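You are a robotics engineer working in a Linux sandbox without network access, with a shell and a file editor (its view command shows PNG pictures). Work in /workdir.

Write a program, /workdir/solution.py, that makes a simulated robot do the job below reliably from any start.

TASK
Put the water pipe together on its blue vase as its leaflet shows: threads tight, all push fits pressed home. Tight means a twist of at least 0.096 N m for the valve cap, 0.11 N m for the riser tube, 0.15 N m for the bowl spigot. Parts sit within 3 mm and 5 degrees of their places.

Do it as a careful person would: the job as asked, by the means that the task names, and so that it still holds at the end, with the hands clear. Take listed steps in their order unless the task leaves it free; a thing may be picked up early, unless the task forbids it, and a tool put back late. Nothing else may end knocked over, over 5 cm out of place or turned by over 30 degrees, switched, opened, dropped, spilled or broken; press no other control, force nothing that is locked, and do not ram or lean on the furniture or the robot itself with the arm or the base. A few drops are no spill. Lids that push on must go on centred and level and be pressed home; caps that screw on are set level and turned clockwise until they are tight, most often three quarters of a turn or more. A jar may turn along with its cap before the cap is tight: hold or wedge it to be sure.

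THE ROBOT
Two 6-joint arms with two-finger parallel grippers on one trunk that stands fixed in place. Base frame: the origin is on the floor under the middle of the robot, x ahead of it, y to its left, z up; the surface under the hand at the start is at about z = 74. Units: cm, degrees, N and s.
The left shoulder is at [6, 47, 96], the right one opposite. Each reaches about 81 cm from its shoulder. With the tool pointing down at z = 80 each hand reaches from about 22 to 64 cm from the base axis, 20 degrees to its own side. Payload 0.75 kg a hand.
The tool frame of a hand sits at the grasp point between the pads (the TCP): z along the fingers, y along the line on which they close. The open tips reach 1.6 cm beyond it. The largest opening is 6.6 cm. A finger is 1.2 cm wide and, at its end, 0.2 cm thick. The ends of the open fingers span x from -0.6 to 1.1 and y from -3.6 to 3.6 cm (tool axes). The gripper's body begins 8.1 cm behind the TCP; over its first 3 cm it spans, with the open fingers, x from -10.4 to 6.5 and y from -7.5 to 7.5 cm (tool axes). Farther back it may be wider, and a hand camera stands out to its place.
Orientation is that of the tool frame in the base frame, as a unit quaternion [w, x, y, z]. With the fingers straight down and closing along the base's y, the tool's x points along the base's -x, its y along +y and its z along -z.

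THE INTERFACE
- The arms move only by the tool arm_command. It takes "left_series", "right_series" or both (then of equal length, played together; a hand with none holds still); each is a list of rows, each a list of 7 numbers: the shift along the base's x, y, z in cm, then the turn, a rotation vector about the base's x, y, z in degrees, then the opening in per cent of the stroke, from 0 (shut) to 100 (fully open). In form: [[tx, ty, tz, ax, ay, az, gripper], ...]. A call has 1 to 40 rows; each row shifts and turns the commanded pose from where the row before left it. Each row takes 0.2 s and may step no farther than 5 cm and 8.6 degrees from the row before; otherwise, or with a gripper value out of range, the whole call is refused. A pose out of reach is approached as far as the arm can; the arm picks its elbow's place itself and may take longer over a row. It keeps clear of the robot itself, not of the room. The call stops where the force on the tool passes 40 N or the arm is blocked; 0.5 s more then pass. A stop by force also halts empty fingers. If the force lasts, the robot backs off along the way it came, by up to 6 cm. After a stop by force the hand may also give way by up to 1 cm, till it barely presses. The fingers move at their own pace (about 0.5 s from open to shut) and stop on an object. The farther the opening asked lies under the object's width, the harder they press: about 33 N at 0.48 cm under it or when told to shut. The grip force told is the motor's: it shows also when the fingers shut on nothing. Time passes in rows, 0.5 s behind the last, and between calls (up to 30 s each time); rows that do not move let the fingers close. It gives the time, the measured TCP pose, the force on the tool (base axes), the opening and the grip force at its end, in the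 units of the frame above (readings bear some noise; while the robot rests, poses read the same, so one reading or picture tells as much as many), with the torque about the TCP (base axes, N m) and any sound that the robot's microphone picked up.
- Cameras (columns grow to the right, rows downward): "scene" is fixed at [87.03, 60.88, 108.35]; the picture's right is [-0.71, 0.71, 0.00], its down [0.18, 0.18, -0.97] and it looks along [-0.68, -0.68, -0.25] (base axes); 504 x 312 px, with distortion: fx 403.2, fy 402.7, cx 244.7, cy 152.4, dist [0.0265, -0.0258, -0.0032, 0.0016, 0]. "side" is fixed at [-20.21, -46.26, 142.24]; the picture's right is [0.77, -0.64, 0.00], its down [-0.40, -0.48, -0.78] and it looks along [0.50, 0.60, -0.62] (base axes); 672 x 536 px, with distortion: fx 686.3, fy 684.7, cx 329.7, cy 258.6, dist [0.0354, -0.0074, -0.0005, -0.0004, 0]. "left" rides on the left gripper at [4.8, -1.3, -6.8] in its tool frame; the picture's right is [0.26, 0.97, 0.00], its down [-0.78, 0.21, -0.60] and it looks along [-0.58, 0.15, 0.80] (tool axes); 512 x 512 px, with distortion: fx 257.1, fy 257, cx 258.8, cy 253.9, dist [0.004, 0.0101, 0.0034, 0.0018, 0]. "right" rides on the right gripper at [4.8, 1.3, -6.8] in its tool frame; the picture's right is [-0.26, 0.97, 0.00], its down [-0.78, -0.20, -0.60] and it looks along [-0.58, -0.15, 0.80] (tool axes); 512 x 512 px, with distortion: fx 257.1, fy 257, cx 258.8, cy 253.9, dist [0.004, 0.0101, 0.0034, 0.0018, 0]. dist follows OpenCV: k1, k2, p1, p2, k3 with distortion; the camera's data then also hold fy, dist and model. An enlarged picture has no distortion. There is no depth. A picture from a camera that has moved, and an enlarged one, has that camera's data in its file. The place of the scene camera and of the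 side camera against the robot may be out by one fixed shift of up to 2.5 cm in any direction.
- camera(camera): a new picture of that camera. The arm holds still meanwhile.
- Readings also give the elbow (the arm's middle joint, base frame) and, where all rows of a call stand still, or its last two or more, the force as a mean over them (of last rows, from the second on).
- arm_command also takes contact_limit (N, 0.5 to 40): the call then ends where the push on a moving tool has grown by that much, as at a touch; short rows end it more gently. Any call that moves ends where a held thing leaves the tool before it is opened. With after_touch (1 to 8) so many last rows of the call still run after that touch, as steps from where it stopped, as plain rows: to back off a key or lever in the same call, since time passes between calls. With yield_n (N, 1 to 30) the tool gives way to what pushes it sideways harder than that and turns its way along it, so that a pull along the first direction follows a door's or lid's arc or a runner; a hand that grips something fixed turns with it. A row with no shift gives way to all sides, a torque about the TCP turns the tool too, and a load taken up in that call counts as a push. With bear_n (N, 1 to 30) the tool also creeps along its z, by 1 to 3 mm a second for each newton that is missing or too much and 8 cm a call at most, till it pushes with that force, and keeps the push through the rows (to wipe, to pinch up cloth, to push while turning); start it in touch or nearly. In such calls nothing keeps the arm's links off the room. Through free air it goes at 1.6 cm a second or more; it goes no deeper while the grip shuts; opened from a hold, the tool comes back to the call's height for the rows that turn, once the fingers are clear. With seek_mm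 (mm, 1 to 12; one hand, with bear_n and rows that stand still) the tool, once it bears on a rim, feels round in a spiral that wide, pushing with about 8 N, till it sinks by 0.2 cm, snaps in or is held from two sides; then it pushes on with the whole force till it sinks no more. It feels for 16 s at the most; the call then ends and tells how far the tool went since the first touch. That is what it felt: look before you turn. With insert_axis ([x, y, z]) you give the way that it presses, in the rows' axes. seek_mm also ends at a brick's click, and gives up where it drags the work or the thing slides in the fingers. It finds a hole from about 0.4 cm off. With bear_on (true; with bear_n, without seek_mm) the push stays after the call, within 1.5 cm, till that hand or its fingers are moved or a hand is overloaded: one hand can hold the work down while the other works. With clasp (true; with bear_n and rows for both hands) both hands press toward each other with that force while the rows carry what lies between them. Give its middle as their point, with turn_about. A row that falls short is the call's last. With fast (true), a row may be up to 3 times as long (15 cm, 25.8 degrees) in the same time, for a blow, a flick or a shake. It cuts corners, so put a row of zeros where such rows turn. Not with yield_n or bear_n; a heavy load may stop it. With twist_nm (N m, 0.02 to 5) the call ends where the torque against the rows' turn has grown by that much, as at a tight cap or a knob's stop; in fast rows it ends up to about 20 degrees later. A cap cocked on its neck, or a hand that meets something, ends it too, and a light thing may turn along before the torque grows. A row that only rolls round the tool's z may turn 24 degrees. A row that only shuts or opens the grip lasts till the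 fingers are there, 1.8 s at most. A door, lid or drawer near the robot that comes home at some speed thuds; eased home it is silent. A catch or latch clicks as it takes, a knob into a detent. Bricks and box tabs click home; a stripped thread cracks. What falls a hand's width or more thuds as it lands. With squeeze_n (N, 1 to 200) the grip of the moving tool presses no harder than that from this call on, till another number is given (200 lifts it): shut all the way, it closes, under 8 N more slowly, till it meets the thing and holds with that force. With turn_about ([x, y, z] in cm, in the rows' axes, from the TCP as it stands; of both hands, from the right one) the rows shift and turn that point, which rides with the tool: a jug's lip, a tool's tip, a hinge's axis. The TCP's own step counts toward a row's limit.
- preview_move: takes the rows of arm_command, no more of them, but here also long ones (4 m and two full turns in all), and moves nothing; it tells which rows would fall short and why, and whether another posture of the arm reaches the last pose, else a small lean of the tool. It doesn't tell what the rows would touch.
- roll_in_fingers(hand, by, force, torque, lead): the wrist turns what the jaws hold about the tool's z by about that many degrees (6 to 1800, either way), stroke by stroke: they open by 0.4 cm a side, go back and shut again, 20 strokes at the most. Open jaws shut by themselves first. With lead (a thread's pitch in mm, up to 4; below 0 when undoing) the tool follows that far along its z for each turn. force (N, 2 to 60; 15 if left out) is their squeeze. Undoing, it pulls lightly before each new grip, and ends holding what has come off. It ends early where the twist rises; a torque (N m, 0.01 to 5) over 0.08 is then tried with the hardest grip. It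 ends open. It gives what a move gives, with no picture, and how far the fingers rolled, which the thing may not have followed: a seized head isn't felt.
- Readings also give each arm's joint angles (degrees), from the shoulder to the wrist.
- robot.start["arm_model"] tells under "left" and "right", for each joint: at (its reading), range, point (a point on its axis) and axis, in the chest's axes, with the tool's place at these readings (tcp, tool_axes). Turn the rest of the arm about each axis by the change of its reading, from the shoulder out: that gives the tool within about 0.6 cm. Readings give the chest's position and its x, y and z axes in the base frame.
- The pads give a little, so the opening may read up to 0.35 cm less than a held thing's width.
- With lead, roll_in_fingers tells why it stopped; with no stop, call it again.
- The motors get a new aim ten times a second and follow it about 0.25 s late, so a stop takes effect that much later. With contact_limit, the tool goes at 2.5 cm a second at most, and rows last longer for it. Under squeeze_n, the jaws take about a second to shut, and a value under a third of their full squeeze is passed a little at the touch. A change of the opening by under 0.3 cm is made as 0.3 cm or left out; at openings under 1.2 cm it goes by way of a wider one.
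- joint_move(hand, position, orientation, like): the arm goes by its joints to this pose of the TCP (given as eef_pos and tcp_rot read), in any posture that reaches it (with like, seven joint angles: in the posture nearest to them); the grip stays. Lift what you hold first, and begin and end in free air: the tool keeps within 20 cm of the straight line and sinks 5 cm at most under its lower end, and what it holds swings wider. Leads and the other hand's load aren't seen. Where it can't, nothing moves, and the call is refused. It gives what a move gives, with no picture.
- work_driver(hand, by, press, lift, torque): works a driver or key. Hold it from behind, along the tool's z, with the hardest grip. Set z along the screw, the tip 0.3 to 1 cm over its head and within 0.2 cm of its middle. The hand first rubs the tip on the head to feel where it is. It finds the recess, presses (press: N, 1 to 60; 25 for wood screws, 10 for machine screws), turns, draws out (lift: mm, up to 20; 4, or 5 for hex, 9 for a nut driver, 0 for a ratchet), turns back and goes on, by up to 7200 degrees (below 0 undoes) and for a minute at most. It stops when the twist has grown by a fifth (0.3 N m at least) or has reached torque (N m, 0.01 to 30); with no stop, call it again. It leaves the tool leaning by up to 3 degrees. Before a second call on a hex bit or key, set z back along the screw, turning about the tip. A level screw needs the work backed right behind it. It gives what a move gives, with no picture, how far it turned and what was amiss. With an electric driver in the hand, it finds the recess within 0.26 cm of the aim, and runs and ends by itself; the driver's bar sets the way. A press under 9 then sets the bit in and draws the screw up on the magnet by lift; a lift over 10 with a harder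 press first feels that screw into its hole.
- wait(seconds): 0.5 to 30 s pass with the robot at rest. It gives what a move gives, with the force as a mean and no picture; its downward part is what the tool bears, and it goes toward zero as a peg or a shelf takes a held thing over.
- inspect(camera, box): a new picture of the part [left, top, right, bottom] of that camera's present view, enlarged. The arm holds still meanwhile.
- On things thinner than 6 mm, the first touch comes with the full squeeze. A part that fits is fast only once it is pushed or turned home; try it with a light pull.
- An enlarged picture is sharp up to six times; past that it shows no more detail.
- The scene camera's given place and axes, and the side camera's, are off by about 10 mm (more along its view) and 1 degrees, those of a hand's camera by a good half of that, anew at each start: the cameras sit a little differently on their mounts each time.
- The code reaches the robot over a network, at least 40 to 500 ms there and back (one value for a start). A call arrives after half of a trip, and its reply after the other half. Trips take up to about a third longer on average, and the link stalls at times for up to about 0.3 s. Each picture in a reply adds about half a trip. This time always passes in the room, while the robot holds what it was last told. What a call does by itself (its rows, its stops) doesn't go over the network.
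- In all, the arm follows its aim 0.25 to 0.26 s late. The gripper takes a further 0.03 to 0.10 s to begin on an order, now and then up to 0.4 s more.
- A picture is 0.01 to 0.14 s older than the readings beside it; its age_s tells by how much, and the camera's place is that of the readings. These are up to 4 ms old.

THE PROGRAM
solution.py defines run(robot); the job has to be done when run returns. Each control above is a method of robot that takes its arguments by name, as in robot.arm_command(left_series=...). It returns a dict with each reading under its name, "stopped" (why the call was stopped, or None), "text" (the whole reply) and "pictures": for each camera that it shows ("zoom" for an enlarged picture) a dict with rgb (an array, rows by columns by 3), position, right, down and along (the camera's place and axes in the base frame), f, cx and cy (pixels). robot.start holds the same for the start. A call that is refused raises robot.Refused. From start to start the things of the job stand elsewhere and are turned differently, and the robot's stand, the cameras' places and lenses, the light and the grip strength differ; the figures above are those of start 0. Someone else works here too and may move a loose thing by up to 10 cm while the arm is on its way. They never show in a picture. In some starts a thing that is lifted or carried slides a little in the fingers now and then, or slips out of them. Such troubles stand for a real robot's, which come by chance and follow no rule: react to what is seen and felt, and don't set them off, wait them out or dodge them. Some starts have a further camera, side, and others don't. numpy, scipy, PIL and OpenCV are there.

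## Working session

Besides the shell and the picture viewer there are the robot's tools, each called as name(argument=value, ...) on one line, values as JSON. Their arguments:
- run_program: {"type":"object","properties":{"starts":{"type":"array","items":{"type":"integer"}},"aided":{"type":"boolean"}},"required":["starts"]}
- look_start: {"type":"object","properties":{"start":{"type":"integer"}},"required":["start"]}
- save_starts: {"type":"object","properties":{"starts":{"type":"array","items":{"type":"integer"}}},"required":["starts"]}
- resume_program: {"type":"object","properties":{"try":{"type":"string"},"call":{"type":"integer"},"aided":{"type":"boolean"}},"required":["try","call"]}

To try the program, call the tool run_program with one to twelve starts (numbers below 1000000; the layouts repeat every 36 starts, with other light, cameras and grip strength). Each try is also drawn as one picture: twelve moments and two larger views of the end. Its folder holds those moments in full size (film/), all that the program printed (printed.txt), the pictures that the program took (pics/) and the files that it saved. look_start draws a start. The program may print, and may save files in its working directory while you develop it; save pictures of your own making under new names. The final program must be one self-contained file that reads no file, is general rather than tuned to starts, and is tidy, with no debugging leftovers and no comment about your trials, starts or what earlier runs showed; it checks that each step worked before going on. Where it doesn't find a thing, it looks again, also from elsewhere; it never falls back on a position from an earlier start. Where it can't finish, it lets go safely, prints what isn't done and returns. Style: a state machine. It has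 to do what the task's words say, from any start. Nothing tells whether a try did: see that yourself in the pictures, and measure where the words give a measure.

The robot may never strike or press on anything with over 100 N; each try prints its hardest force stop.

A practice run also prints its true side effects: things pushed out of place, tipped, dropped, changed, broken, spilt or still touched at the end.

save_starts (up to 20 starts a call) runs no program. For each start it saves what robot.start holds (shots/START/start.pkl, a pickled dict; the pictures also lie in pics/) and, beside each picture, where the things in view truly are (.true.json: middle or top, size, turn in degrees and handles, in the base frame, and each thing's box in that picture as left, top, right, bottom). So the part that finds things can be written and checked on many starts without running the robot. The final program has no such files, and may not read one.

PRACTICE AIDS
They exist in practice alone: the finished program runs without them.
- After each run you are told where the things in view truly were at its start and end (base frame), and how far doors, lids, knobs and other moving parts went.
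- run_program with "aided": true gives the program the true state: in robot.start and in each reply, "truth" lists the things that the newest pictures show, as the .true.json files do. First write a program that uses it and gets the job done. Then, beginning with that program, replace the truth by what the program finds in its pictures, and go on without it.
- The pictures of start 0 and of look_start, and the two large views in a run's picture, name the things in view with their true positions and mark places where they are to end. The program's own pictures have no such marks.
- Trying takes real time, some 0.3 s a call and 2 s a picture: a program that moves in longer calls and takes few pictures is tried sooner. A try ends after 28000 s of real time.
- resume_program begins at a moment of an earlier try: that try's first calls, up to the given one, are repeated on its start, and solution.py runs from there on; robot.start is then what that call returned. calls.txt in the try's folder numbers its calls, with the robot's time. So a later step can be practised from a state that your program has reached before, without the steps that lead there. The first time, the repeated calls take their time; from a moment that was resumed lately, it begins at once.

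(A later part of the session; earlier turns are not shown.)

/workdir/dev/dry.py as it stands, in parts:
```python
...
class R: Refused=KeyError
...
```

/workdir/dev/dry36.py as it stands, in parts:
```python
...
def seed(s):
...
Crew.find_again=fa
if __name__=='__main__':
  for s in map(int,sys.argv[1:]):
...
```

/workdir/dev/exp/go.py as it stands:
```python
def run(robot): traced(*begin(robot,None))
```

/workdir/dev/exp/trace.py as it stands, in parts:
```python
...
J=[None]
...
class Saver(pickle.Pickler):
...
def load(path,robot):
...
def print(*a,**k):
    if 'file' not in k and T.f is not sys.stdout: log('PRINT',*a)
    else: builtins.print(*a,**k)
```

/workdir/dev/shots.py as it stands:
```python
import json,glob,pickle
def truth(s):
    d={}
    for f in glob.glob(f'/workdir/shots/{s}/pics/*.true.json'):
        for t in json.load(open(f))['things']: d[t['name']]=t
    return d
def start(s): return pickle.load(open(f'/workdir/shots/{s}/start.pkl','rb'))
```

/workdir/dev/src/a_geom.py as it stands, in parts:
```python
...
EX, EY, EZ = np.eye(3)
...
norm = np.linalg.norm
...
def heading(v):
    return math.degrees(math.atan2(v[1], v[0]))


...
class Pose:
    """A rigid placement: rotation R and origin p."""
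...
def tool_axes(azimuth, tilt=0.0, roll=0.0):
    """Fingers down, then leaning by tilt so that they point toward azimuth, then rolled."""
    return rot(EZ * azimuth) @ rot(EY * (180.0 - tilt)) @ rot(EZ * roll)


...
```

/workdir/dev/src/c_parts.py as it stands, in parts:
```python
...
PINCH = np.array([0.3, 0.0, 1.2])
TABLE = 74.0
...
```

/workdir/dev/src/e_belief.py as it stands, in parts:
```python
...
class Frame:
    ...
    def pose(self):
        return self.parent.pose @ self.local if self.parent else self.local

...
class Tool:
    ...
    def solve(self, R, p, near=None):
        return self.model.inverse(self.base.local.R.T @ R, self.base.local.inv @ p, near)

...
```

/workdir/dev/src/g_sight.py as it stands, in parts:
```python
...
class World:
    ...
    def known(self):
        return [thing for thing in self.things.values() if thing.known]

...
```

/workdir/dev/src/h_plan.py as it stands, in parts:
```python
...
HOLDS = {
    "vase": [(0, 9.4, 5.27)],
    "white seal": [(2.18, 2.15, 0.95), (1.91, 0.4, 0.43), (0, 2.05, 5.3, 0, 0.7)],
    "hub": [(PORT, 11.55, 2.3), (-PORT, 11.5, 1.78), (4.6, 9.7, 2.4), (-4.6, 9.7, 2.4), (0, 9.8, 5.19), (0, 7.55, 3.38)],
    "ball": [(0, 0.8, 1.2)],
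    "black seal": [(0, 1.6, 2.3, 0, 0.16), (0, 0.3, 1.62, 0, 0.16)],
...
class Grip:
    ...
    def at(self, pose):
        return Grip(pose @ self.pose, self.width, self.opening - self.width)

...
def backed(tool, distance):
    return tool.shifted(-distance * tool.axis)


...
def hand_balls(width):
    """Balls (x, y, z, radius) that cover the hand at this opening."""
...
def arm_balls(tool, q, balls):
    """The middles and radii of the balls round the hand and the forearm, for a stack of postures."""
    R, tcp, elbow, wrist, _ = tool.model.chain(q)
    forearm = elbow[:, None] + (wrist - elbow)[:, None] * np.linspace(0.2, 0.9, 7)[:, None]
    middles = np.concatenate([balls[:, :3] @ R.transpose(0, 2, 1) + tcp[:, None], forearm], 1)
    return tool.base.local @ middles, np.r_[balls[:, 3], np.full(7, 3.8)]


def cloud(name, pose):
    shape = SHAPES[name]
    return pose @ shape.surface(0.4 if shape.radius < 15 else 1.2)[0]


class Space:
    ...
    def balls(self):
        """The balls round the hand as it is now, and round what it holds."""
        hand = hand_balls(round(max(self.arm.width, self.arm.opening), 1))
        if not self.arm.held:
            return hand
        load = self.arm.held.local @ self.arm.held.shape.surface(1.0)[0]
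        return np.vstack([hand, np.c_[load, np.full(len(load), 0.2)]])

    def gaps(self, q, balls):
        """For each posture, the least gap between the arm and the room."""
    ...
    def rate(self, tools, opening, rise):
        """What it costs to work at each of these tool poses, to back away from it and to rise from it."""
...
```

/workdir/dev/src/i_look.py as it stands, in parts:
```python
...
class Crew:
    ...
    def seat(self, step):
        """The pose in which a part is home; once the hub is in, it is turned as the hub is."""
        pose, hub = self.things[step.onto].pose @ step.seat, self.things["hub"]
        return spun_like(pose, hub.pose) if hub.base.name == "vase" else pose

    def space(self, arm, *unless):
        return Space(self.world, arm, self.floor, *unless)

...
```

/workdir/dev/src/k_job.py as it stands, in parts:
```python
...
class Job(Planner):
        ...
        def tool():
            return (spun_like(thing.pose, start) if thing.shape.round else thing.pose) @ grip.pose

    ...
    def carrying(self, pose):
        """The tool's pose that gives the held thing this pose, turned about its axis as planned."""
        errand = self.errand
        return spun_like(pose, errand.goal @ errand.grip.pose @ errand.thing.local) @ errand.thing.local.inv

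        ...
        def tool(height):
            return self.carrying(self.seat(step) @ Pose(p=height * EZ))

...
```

```bash
cd /workdir/dev; cat exp/trace.py | head -120; cat ck.py ed.py from.sh mk.sh ov sm
```

```text
# ---- development tracing (not part of the final program)
import resource, pickle, time, os, sys, traceback
cv2.setNumThreads(1)
np.set_printoptions(precision=2,suppress=True,linewidth=220)
NAME={'water pipe vase':'vase','large white seal':'white seal','water pipe hub':'hub','valve ball':'ball','small black seal':'black seal','valve cap':'valve cap','hose spigot':'hose spigot','riser tube':'riser','brass collar':'collar','green stem bead':'bead','coal dish':'dish','bowl spigot':'bowl spigot','orange bowl seal':'orange seal','clay pipe head':'head','coal lid':'lid'}
J=[None]
class T: pipe=[]; f=None; n=0; t=0; truth={}; fresh={}; pics=0; last=None
def log(*a):
    if T.f is None: T.f=open('log.txt','w')
    print(T.n,*[round(float(x),2) if isinstance(x,(float,np.floating)) else x for x in a],file=T.f,flush=True)
USUAL=('eef_pos','tcp_rot','force','torque','width','angles','elbow','chest','time','text','pictures','truth','stopped','joints allow','stops so far')
class Spy:
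    def __init__(s,robot): s.robot=robot; s.start=robot.start; s.Refused=robot.Refused
    def __getattr__(s,name):
        def call(**k):
            r=getattr(s.robot,name)(**k); T.n+=1; T.t=r.get('time',T.t)
            if r.get('truth'): T.fresh={NAME[t['name']]:t for t in r['truth'] if t['name'] in NAME}; T.truth.update(T.fresh)
            if name not in('camera','inspect'):
                T.last=r; h=k.get('hand') or ('left' if 'left_series' in k else 'right')
                log('   .',name[:4],h[0],len(k.get(h+'_series',[])),{a:b for a,b in k.items() if 'series' not in a and a!='hand'} or '',np.array(r[h+'_eef_pos']),'F',np.array(r[h+'_force']),'Mz',r[h+'_wrist_torque'][2],'w',r[h+'_width'],r[h+'_grip_force'],r['stopped'] or '',{a:b for a,b in r.items() if not any(u in a for u in USUAL)} or '')
            return r
        return call
def overlay(fit,text,size=300):
    view,shape,pose=fit.view,fit.shape,fit.pose
    uv=view.project(pose@shape.corners); lo,hi=np.maximum(uv.min(0),0),np.minimum(uv.max(0),view.size); s=max((hi-lo).max()*1.3,20); c=(lo+hi)/2; k=size/s
    M=np.array([[k,0,size/2-k*c[0]],[0,k,size/2-k*c[1]]]); im=cv2.warpAffine(view.rgb,M,(size,size),flags=cv2.INTER_CUBIC)
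    if hasattr(fit,'agreement') and len(fit.agreement)==len(fit.outline.uv):
        for (u,v),a in zip(fit.outline.uv*k+M[:,2],fit.agreement): cv2.circle(im,(int(u*16),int(v*16)),10,(0,255,0) if a>.35 else (255,0,0),-1,cv2.LINE_AA,4)
    im=np.ascontiguousarray(im[::-1,::-1,::-1]); cv2.putText(im,text,(3,14),0,.45,(0,255,255),1)
    T.pics+=1; cv2.imwrite(f'fit_{T.n:04d}_{T.pics:04d}_{text.split(":")[0].replace(" ","_")}.jpg',im)
def after(cls,name):
    def wrap_(hook):
        old=getattr(cls,name)
        def new(*a,**k): r=old(*a,**k); hook(r,*a,**k); return r
        new.__name__=name; setattr(cls,name,new)
    return wrap_
def told(th):
    t=T.fresh.get(th.name)
    return f"{th.middle} t{angle(th.pose.axis,EZ):.1f}"+(f" loc {th.local.p}" if th.parent else '')+(f" TRUE {t['centre']} t{t['tilt']} y{t['yaw']:.0f}" if t else '')
@after(Shot,'match')
def _(fit,shot,frame,shape,*a):
    if not a: T.fit=fit
@after(World,'check')
def _(r,world,shot,th,*a,**k):
    f=r or T.fit
    if f is not T.fit: log('  MOVED',th.name,T.fit.score)
    if r is None and f.share<.15: return
    if th.base.name=='vase' and th is not J[0].newest and r is not False and sys._getframe(2).f_code.co_name in('<listcomp>','look_at_pipe'):
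        T.pipe.append(f"{th.name[:3]}{'' if r else '?'}{int(f.score*100)}"+(f"!{f.surprise:.0f}" if getattr(f,'surprise',0)>8 else '')); return
    if T.pipe:
        h=world.things['hub']; h=h if h.parent and h is not J[0].newest else world.things['vase']; t=T.fresh.get(h.name) or T.fresh.get('vase')
        log('  pipe',*T.pipe,h.middle[:2],f"{heading(h.pose.R[:,0]):.0f}",*((t['centre'],t['yaw'],f"t{t['tilt']}") if t else ())); T.pipe=[]
    if not QUIET[0] or r is False: 
        log('  check',shot.arm.hand[0],th.name,'ok' if r else r,f.score,f.share,round(getattr(f,'surprise',-1)),told(th)); overlay(f,f'{th.name}: {T.n} {f.score:.2f} {"ok" if r else r}')
QUIET=[0]
_review=World.review
def review(w,s): QUIET[0]=1; _review(w,s); QUIET[0]=0
World.review=review
@after(World,'admit')
def _(r,world,shot,th,fit): log('  FOUND',shot.arm.hand[0],th.name,fit.score,'weak',fit.weakest(),told(th)); overlay(fit,f'found {th.name}: {T.n} {fit.score:.2f}')
@after(Shot,'sheet')
def _(r,shot): log('  sheet',r[0],r[1].p,heading(r[1].R[:,0]))
class Saver(pickle.Pickler):
    def persistent_id(s,o):
        if isinstance(o,Spy): return ('robot',0)
        if isinstance(o,type) and globals().get(o.__name__) is o: return ('cls',o.__name__)
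        if isinstance(o,Shape): return ('shape',[k for k in SHAPES if SHAPES[k] is o][0])
        if isinstance(o,Step): return ('step',STEPS.index(o))
def save(job,state):
    with open(f'ck_{T.n:04d}_{state}.pkl','wb') as f: Saver(f).dump((job,state,T.n))
def load(path,robot):
    class L(pickle.Unpickler):
        def persistent_load(s,i): return {'robot':lambda k:robot,'cls':globals().get,'shape':SHAPES.get,'step':STEPS.__getitem__}[i[0]](i[1])
    job,state,T.n=L(open(path,'rb')).load()
    if not hasattr(job.world,'sounds'):
        done=[s for s in STEPS if s not in job.todo]; job.presses=0; job.target=None; job.worker=job.arms[0]
        job.world.sounds=job.arms[0].sounds=job.arms[1].sounds=collections.Counter(snap=sum(bool(s.press) for s in done))
        for s in done: job.attach(s,0,.015,.25)
        if done: job.things['vase'].jostle(.5)
    return job,state
@after(Arm,'glide')
def _(r,arm,pose,*a,**k):
  if T.f is not sys.stdout: T.f.seek(T.f.tell()-1); print(' miss',(10*(arm.tool.pose@PINCH-pose@PINCH)).round(1),file=T.f)
def traced(job,state,stop=None):
    J[0]=job
    while state:
        log('STATE',state.__name__,job.todo[0].name if job.todo else '',f'{T.t:.0f}s cpu {time.process_time():.0f} {resource.getrusage(0).ru_maxrss>>10}M'); save(job,state.__name__)
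        if stop and stop(job,state.__name__): return
        try: state=job.attempt(state)
        except Exception: log(traceback.format_exc()); return
        e=job.errand
        if state and state.__name__ in('take','offer','fit','set_down') and e and e.cost<np.inf: log('ERRAND',e.arm.hand,e.thing.name,e.cost,'fit' if job.arrive.__name__=='fit' and not e.onward else e.goal.p,(e.grip.pose@PINCH)[::2],'tilts',angle((e.start@e.grip.pose).axis,-EZ),angle((e.goal@e.grip.pose).axis,-EZ))
def begin(robot,ck=None,stop=None):
    robot=Spy(robot)
    if ck: job,state=load('/workdir/runs/'+ck,robot); job.robot=robot
    else:
        job,state=Job(robot),'survey'
        for a in job.arms: a.lens.rgb=None
    return job,getattr(job,state)
_play=Arm.play
def play(arm,aims,pace,**k):
    a,m,t=arm.aim.copy(),arm.tool.motors.copy(),T.t; r=_play(arm,aims,pace,**k)
    with open('moves.pk','ab') as f: pickle.dump((T.n,arm.hand,t,T.t,a,np.array(aims),m,arm.tool.motors.copy(),arm.sense.copy(),arm.lag(m),arm.lag(arm.tool.motors),sys._getframe(1).f_code.co_name,sys._getframe(1).f_locals.get('free')),f)
    return r
Arm.play=play
Arm.steadies=False; Arm.failures=[]; Job.tries=Job.carries=0
import builtins
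def print(*a,**k):
    if 'file' not in k and T.f is not sys.stdout: log('PRINT',*a)
    else: builtins.print(*a,**k)
import glob,os,sys,time
os.environ.setdefault('OPENBLAS_NUM_THREADS','1')
for _f in sorted(glob.glob('/workdir/dev/src/*.py'))+['/workdir/dev/exp/trace.py']: exec(compile(open(_f).read(),_f,'exec'))
T.f=sys.stdout
def job_of(p): return load('/workdir/runs/'+p,None)[0]
import json
def load_pic(path):
    p=json.load(open(path[:-4]+'.json')); p={k:(np.array(v) if isinstance(v,list) else v) for k,v in p.items()}
    p['rgb']=cv2.imread(path)[...,::-1].copy(); return p
def shot_of(job,hand,path):
    class R:
        def inspect(s,**k): return {'pictures':{'zoom':load_pic('/workdir/runs/'+path)}}
    arm=job.arms[hand]; arm.robot=R(); v=View.of(load_pic('/workdir/runs/'+path)); t=v.pose@arm.tool.mount.inv
    arm.tool.follow(arm.model.inverse(t.R,t.p)[0]); return Shot(job.world,arm,[0])
def draw(view,shape,pose,im=None,col=(0,255,0),blockers=()):
    if im is None: im=view.rgb.copy()
    for u,v in Outline(view,shape,pose,blockers,5).uv: cv2.circle(im,(int(u*16),int(v*16)),12,col,-1,cv2.LINE_AA,4)
    return im
def sub(f,a,b,n=1):
    f='/workdir/dev/'+(f if '/' in f else 'src/'+[x for x in __import__('os').listdir('/workdir/dev/src') if x.startswith(f+'_')][0])
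    s=open(f).read(); assert s.count(a)>=1,(f,a); assert n==0 or s.count(a)==1,('many',a); open(f,'w').write(s.replace(a,b))
#!/bin/bash
# from.sh [run/ck_file [state]]: traced job from a checkpoint (or from the start)
cd /workdir/dev
if [ -z "$1" ]; then A=None; else A="'$1'"; fi
if [ -z "$2" ]; then echo "def run(robot): traced(*begin(robot,$A))" > exp/go.py
else echo "def run(robot): j,_=begin(robot,$A); traced(j,j.$2)" > exp/go.py; fi; ./mk.sh go
#!/bin/bash
# mk.sh [exp]: build solution.py from src (+ tracing and an experiment)
cd /workdir/dev
if [ -z "$1" ]; then cat src/*.py > ../solution.py; else cat src/*.py exp/trace.py exp/$1.py > ../solution.py; fi
python3 -m py_compile ../solution.py && wc -l ../solution.py
#!/bin/bash
# ov run: last state and troubles of each start
for d in /workdir/runs/$1_start*; do echo "== ${d##*start}: $(grep STATE $d/log.txt | tail -1)"; grep "PRINT\|Error" $d/log.txt | sed -e 's/PRINT //; s/ (the readings are from after the stop)//; s/The \(.*\) took a twist of/\1/' | cut -c1-${W:-130}; done
#!/bin/bash
# sm run [pattern]: event summary
W=${W:-160} /workdir/dev/lg "$1" "${2:-.}" | grep "PRINT\|CONFIRM\|ERRAND\|HOLD\|IDLE\|STROKE [0-9].[0-9][0-9]\|TINT\|heard\|STOP\|Error\|File\|STATE \(fini\|give\|make\|offer\|set_\)" | sed -e 's/\[[^]]*\] F /F/' -e 's/ w [0-9. ]*{/ {/'
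```

```bash
cd /workdir/dev; sort -n /tmp/a.txt /tmp/b.txt | cut -c1-200; for n in 18 26 29; do echo == $n; cut -c1-170 /tmp/dry_$n.txt | grep -v "^ *$" | tail -12; done
```

```text
0 72s [ 34. -15.] down 2 offer 1 ['hose spigot 16', 'collar 14'] [("In 'take': the right arm found no clear way.", 9), ('Not done: bowl spigot, orange seal, head, lid', 1)]
1 23s [36. 11.] down 2 offer 0 [] []
2 46s [42. 17.] down 0 offer 1 [] [("In 'take': the left arm found no clear way.", 9), ('Not done: head, lid', 1)]
3 46s [ 47. -21.] down 1 offer 1 [] [("In 'choose': no way was found to bring the riser to its place.", 5), ('Not done: riser, collar, bead, dish, bowl spigot, orange seal, head, l', 1)]
4 19s [32. 11.] down 2 offer 2 ['riser 15'] []
5 23s [ 40. -11.] down 2 offer 1 ['valve cap 20'] []
6 27s [ 41. -14.] down 0 offer 0 [] []
7 26s [ 40. -11.] down 2 offer 0 [] []
8 37s [ 48. -21.] down 1 offer 2 ['riser 17'] []
9 35s [ 45. -17.] down 1 offer 2 ['hub 14'] []
10 38s [ 39. -11.] down 2 offer 0 [] [("In 'choose': no way was found to bring the hub to its place.", 5), ('Not done: hub, ball, black seal, valve cap, hose spigot, riser, collar', 1)]
11 22s [36. -8.] down 2 offer 1 ['valve cap 21'] []
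12 21s [ 41. -12.] down 2 offer 0 ['hub 14', 'riser 14'] []
13 26s [ 42. -13.] down 1 offer 0 [] []
14 45s [33. -6.] down 2 offer 1 [] [("In 'choose': no way was found to bring the collar to its place.", 5), ('Not done: collar, bead, dish, bowl spigot, orange seal, head, lid', 1)]
15 24s [ 44. -16.] down 2 offer 0 ['hub 16'] []
16 54s [ 39. -11.] down 4 offer 0 ['collar 20'] [("In 'fit': the right arm found no clear way.", 4)]
17 29s [33. 12.] down 2 offer 0 [] [("In 'choose': no way was found to bring the hose spigot to its place.", 5), ('Not done: hose spigot, riser, collar, bead, dish, bowl spigot, orange ', 1)]
18 4s [51. -6.] down 0 offer 0 [] [('Not done: white seal, hub, ball, black seal, valve cap, hose spigot, r', 1)]
19 29s [ 41. -13.] down 2 offer 1 ['hub 25'] []
20 42s [ 44. -16.] down 1 offer 1 [] [("In 'choose': no way was found to bring the hub to its place.", 5), ('Not done: hub, ball, black seal, valve cap, hose spigot, riser, collar', 1)]
21 19s [ 41. -13.] down 1 offer 1 [] []
22 31s [ 41. -13.] down 3 offer 1 [] []
23 24s [ 40. -14.] down 2 offer 1 ['riser 15'] []
24 20s [ 41. -14.] down 0 offer 0 ['valve cap 20'] []
25 32s [35. -8.] down 2 offer 1 [] []
26 3s [46.  2.] down 0 offer 0 [] [('Not done: white seal, hub, ball, black seal, valve cap, hose spigot, r', 1)]
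27 40s [37. 14.] down 2 offer 0 [] [("In 'choose': no way was found to bring the hub to its place.", 5), ('Not done: hub, ball, black seal, valve cap, hose spigot, riser, collar', 1)]
28 28s [38.  8.] down 1 offer 0 [] []
29 3s [56.  2.] down 1 offer 0 [] [('Not done: white seal, hub, ball, black seal, valve cap, hose spigot, r', 1)]
30 57s [30. -6.] down 2 offer 1 [] [("In 'take': the right arm found no clear way.", 9), ('Not done: lid', 1)]
31 50s [38. -9.] down 1 offer 2 [] []
33 70s [ 41. -12.] down 2 offer 0 ['hub 16'] [("In 'fit': the right arm found no clear way.", 4)]
== 18
2795 STATE choose white seal 0s cpu 365 137M
2795 STATE make_site white seal 0s cpu 366 137M
2795 ERRAND right collar 11.21 [ 30. -17.  74.] [-0.05  0.78] tilts 36.0 36.0
2795 STATE take white seal 0s cpu 366 137M
2802 STATE carry white seal 0s cpu 366 137M
2802 STATE give_up white seal 0s cpu 367 137M
2802 STATE finish white seal 0s cpu 370 137M
Not done: white seal, hub, ball, black seal, valve cap, hose spigot, riser, collar, bead, dish, bowl spigot, orange seal, head, lid
== 26
3598 STATE choose white seal 0s cpu 466 147M
3598 STATE make_site white seal 0s cpu 466 147M
3598 ERRAND right collar 10.28 [37.  8. 74.] [-0.16  0.72] tilts 24.0 24.0
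3598 STATE take white seal 0s cpu 466 147M
3605 STATE carry white seal 0s cpu 466 147M
3605 STATE give_up white seal 0s cpu 468 147M
3605 STATE finish white seal 0s cpu 469 147M
Not done: white seal, hub, ball, black seal, valve cap, hose spigot, riser, collar, bead, dish, bowl spigot, orange seal, head, lid
== 29
4534 STATE take white seal 0s cpu 408 145M
4540 STATE carry white seal 0s cpu 408 145M
4540 ERRAND right white seal 1.99 [45. -8. 74.] [2.18 2.15] tilts 24.0 24.0
4540 STATE set_down white seal 0s cpu 408 145M
4545 STATE choose white seal 0s cpu 408 145M
4545 STATE make_site white seal 0s cpu 408 145M
4545 ERRAND left collar 8.7 [46. 31. 74.] [-0.16  0.72] tilts 24.0 24.0
4545 STATE take white seal 0s cpu 408 145M
4552 STATE carry white seal 0s cpu 408 145M
4552 STATE give_up white seal 0s cpu 409 145M
4552 STATE finish white seal 0s cpu 410 145M
Not done: white seal, hub, ball, black seal, valve cap, hose spigot, riser, collar, bead, dish, bowl spigot, orange seal, head, lid
```

```bash
cd /workdir/dev; cat > upto.py <<'E'
"""upto.py starts...: dry run until the first trouble; pickles the job to /tmp/up_N.pkl"""
from dry36 import *
def dump(j,s,state):
    r=j.robot; j.robot=None
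    for a in j.arms: a.robot=None
    with open(f'/tmp/up_{s}.pkl','wb') as f: Saver(f).dump((j,state,0))
def get(s):
    j,state=load(f'/tmp/up_{s}.pkl',None); j.robot=R(); dry.JJ=J[0]=j; return j
def top(j,out=None,k=7,arms=False):
    im=np.full((70*k,110*k,3),255,np.uint8)
    def px(p): p=np.atleast_2d(p); return np.c_[(55-p[:,1])*k,(85-p[:,0])*k].astype(int)
    for u,v in px(j.chart.spots[abs(j.inside)<.5]): cv2.circle(im,(int(u),int(v)),1,(0,200,0),-1)
    for t in j.world.known():
        P=cloud(t.name,t.pose)
        for (u,v),z in zip(px(P),P[:,2]):
            if 0<=u<110*k and 0<=v<70*k: im[v,u]=(max(0,200-12*(z-74)),120,min(255,12*max(z-74,0)))
    for t in j.world.known():
        if not t.parent: u,v=px(t.middle)[0]; cv2.putText(im,t.name[:6],(int(u)+8,int(v)-8),0,.4,(0,0,0),1)
    for a in j.arms:
        u,v=px(a.model.shoulder)[0]; cv2.circle(im,(int(u),int(v)),70*k,(200,200,200),1)
        if arms:
            P,r=arm_balls(a.tool,a.tool.q[None],hand_balls(round(a.width,1)))
            for (u,v),rr in zip(px(P[0]),r): cv2.circle(im,(int(u),int(v)),int(rr*k),(0,0,255),1)
    if out: cv2.imwrite(out,im)
    return im
if __name__=='__main__':
  for s in map(int,sys.argv[1:]):
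    j=dry.JJ=J[0]=seed(s); state=j.choose
    while state and state!=j.give_up:
        try: state=state()
        except Trouble as t: builtins.print(s,state.__name__,j.todo[0].name,t); break
    dump(j,s,state and state.__name__)
E
(python3 upto.py 0 3 10 14 16 20 > /tmp/a.txt 2>&1 & python3 upto.py 2 30 17 27 33 > /tmp/b.txt 2>&1; wait); cat /tmp/a.txt /tmp/b.txt | grep -v "HOLD\|IDLE\|STROKE\|TINT\|CONFIRM\|twist"
python3 - <<'E'
from upto import *
ims=[top(get(s),k=6,arms=s in(0,2,30,16)) for s in (0,2,30,16)]
cv2.imwrite('/tmp/t.png',np.vstack([np.hstack(ims[:2]),np.hstack(ims[2:])]))
ims=[top(get(s),k=6) for s in (3,10,14,17,20,27)]
cv2.imwrite('/tmp/u.png',np.vstack([np.hstack(ims[:2]),np.hstack(ims[2:4]),np.hstack(ims[4:])]))
E
```

```text
0 take bowl spigot the right arm found no clear way
3 choose riser no way was found to bring the riser to its place
10 choose hub no way was found to bring the hub to its place
14 choose collar no way was found to bring the collar to its place
16 fit orange seal the right arm found no clear way
20 choose hub no way was found to bring the hub to its place
2 take head the left arm found no clear way
30 take lid the right arm found no clear way
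17 choose hose spigot no way was found to bring the hose spigot to its place
27 choose hub no way was found to bring the hub to its place
33 fit lid the right arm found no clear way
```

View /tmp/t.png

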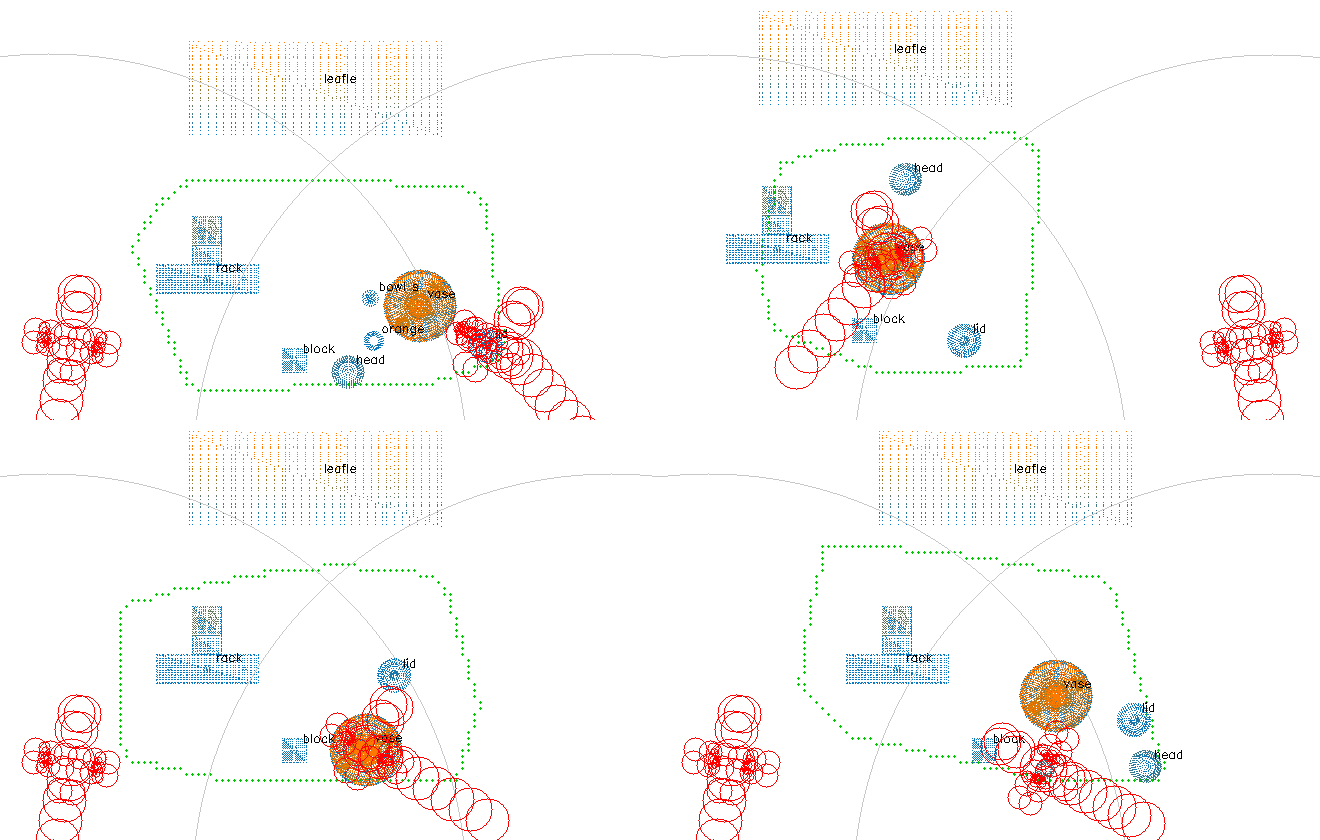

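View /tmp/u.png

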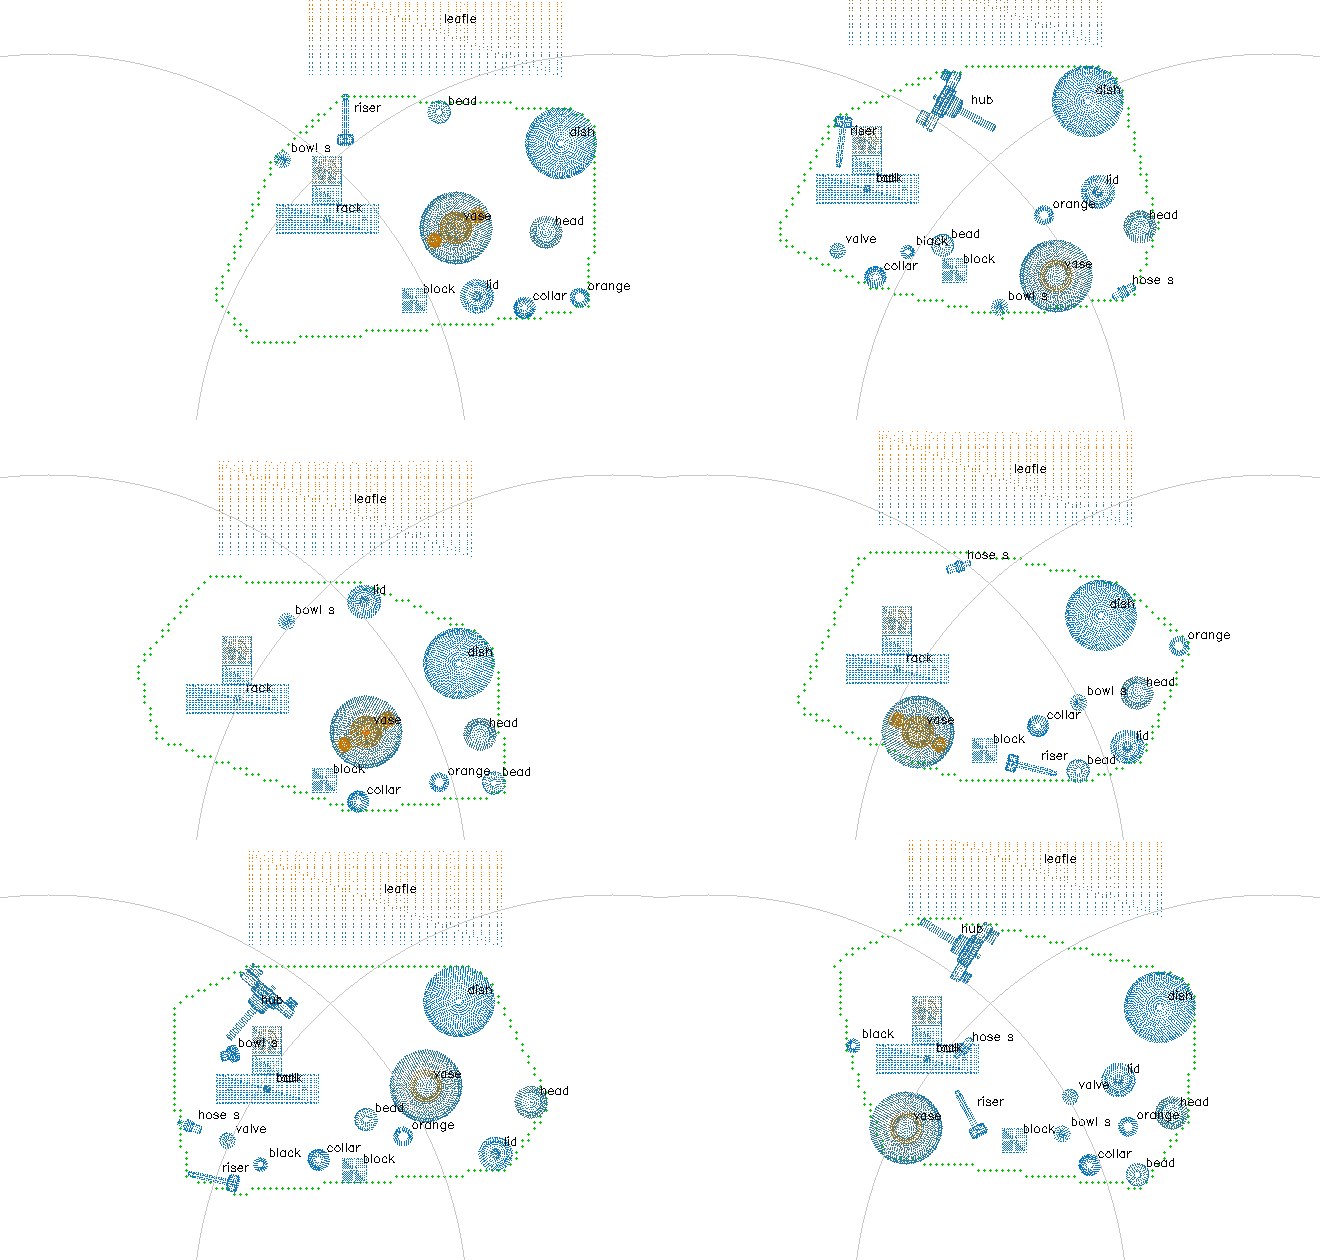

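```bash
cd /workdir/dev; python3 - <<'E'
from upto import *
for s in (3,10,17,20,27,14):
    j=get(s); th=j.newest; t0=time.time()
    if s==3: print(j.arms[0].model.shoulder,j.arms[0].model.limits.T)
    pts=[(x,0,z) for x,z,*_ in HOLDS[th.name]]+[(0,0,z) for z in np.linspace(.5,th.shape.height-.5,6)]
    for arm in j.arms:
        sp=j.space(arm)
        for p in pts:
            spot=th.pose@np.array(p); spot[2]=max(spot[2],TABLE+.65)
            c=list(itertools.product(range(-60,61,10),range(0,70,6),(-30,-15,0,15,30)))
            h=heading(spot-arm.model.shoulder)
            tools=[Pose(R,spot-R@(PINCH+[0,0,.2])) for R in (tool_axes(h+a,t,r) for a,t,r in c)]
            best=[]
            for o in (2.5,4,5.3,6.6):
                k=sp.rate(tools,o,0); best.append((round(k.min(),1),o,c[k.argmin()]))
            if min(best)[0]<99: print(s,th.name,arm.hand,np.round(p,1),round(norm((spot-arm.model.shoulder)[:2]),1),min(best))
    print(time.time()-t0)
E
```

```text
[ 6.02 47.   96.01] [[-175. -104.    2. -175. -105. -175.]
 [ 175.   70.  178.  175.  126.  175.]]
3 riser right [0. 0. 1.] 71.4 (np.float64(14.7), 4, (30, 48, -30))
3 riser right [0.  0.  0.4] 71.0 (np.float64(11.9), 4, (30, 48, -30))
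3 riser right [0.  0.  0.5] 71.0 (np.float64(12.0), 4, (30, 48, -30))
1.3009376525878906
10 hub left [ 4.1  0.  11.6] 69.3 (np.float64(4.7), 6.6, (30, 48, 30))
10 hub left [4.6 0.  9.7] 68.9 (np.float64(3.5), 6.6, (30, 48, -15))
10 hub left [0.  0.  0.5] 74.7 (np.float64(8.2), 6.6, (0, 54, 30))
10 hub left [0.  0.  2.7] 74.3 (np.float64(8.4), 5.3, (0, 54, 30))
10 hub left [0.  0.  9.4] 73.4 (np.float64(8.8), 6.6, (10, 54, 30))
10 hub right [0.  0.  0.5] 74.3 (np.float64(6.8), 5.3, (0, 54, -15))
2.15606689453125
17 hose spigot left [0.  0.  3.4] 67.7 (np.float64(6.4), 5.3, (20, 30, 0))
17 hose spigot left [0.  0.  1.7] 69.1 (np.float64(7.6), 5.3, (10, 30, 0))
17 hose spigot left [0.  0.  0.5] 70.1 (np.float64(5.9), 5.3, (10, 36, 0))
17 hose spigot left [0.  0.  1.1] 69.5 (np.float64(9.1), 4, (20, 36, 15))
17 hose spigot left [0.  0.  1.7] 69.0 (np.float64(7.5), 5.3, (10, 30, 0))
17 hose spigot left [0.  0.  2.4] 68.5 (np.float64(6.9), 6.6, (20, 30, 0))
17 hose spigot left [0. 0. 3.] 68.0 (np.float64(5.8), 5.3, (20, 30, 0))
17 hose spigot left [0.  0.  3.6] 67.5 (np.float64(8.5), 5.3, (20, 30, 0))
2.0687525272369385
20 hub left [ 4.1  0.  11.6] 67.0 (np.float64(3.9), 6.6, (-10, 42, -30))
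20 hub left [4.6 0.  9.7] 65.2 (np.float64(3.6), 5.3, (-40, 36, 30))
20 hub left [0.  0.  0.5] 55.4 (np.float64(1.4), 5.3, (-10, 60, -30))
20 hub left [0.  0.  2.7] 57.6 (np.float64(2.1), 5.3, (-40, 30, 0))
20 hub left [0.  0.  4.9] 59.8 (np.float64(4.0), 2.5, (-50, 42, -30))
20 hub left [0.  0.  7.2] 62.0 (np.float64(11.2), 4, (-50, 48, -30))
20 hub right [-4.1  0.  11.5] 74.4 (np.float64(11.5), 6.6, (10, 54, -15))
6.710525274276733
27 hub left [0.  0.  0.5] 74.5 (np.float64(10.0), 6.6, (-10, 60, -30))
1.2897262573242188
14 collar right [0.  0.  1.8] 45.0 (np.float64(15.7), 4, (60, 18, -30))
14 collar right [0.  0.  2.1] 45.0 (np.float64(7.9), 4, (60, 18, -30))
8.38381838798523
```

```bash
cd /workdir/dev; python3 - <<'E'
from upto import *
for s in (0,2,30,16,33):
    j=get(s); e=j.errand; arm=e.arm; sp=j.space(arm); b=sp.balls()
    if arm.held: goal=j.carrying(j.seat(j.todo[0])@Pose(p=(j.todo[0].mouth+2.5)*EZ))
    else: goal=backed(e.start@e.grip.pose,5)
    q=arm.tool.solve(goal.R,goal.p)[0]
    print(s,e.thing.name,round(e.cost,1),arm.tool.q.round(),q.round(),sp.gaps(np.array([arm.tool.q,q]),b),arm.tool.pose.p,goal.p)
    for nm,qq in (('start',arm.tool.q),('goal',q)):
        P=arm.tool.at(qq); o=[]
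        for h in (2,4,9,15,22,30):
            r,room=arm.tool.solve(P.R,P.p+h*EZ,qq); o.append((round(float(room)),round(float(sp.gaps(r[None],b)[0]),1)))
        print('   ',nm,o)
E
```

```text
0 bowl spigot 5.0 [ 39. -20. 127.  17.  42.  60.] [ 59.  46.  65.  -9.  77. -44.] [2.5 1.7] [ 30.11 -22.35 100.38] [34.89 -5.17 82.2 ]
    start [(54, 2.5), (57, 2.5), (66, 2.5), (55, 2.5), (42, 2.5), (24, 2.5)]
    goal [(26, 0.5), (27, -0.9), (30, 0.9), (25, 2.4), (0, 2.5), (-49, 2.5)]
2 head 4.6 [40. 23. 64.  0. 93. 59.] [ 33.  45.  62.   3.  61. -13.] [2.5  0.83] [ 42.18  17.   103.23] [54.4  14.8  84.68]
    start [(28, 2.5), (24, 2.5), (10, 2.5), (-36, 2.5), (-85, 2.5), (-145, 2.5)]
    goal [(26, 0.2), (28, -0.4), (29, 1.5), (18, 2.5), (-23, 2.5), (-66, 2.5)]
30 lid 3.6 [ 59.  25.  52.   0. 103.  89.] [47. 32. 90. -5. 47. 19.] [2.5  1.56] [ 30.26  -6.15 107.22] [ 41.54 -11.2   82.88]
    start [(18, 2.5), (12, 2.5), (-26, 2.5), (-67, 2.5), (-117, 2.5), (-179, 2.5)]
    goal [(40, 0.2), (42, -1.1), (45, 1.0), (48, 2.5), (42, 2.5), (16, 2.5)]
16 orange seal 2.7 [61. 29. 99.  0. 53.  1.] [47. 28. 56.  0. 97. 62.] [2.34 2.4 ] [26.95 -8.94 81.3 ] [ 39.29 -11.08 103.28]
    start [(44, 1.3), (46, -0.4), (50, 0.5), (49, 2.5), (36, 2.5), (20, 2.5)]
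    goal [(25, 2.5), (20, 2.5), (-13, 2.5), (-51, 2.5), (-99, 2.5), (-158, 2.5)]
33 lid 2.1 [ 30.  53.  59.  38.  56. -79.] [45.  3. 89.  0. 53. -0.] [1.88 2.38] [54.1  -7.86 82.4 ] [ 40.67 -12.33 108.92]
    start [(19, 1.5), (21, 0.1), (24, -0.2), (23, 2.5), (-7, 2.5), (-46, 2.5)]
    goal [(64, 2.5), (59, 2.5), (47, 2.5), (25, 2.5), (-37, 2.5), (-103, 2.5)]
```

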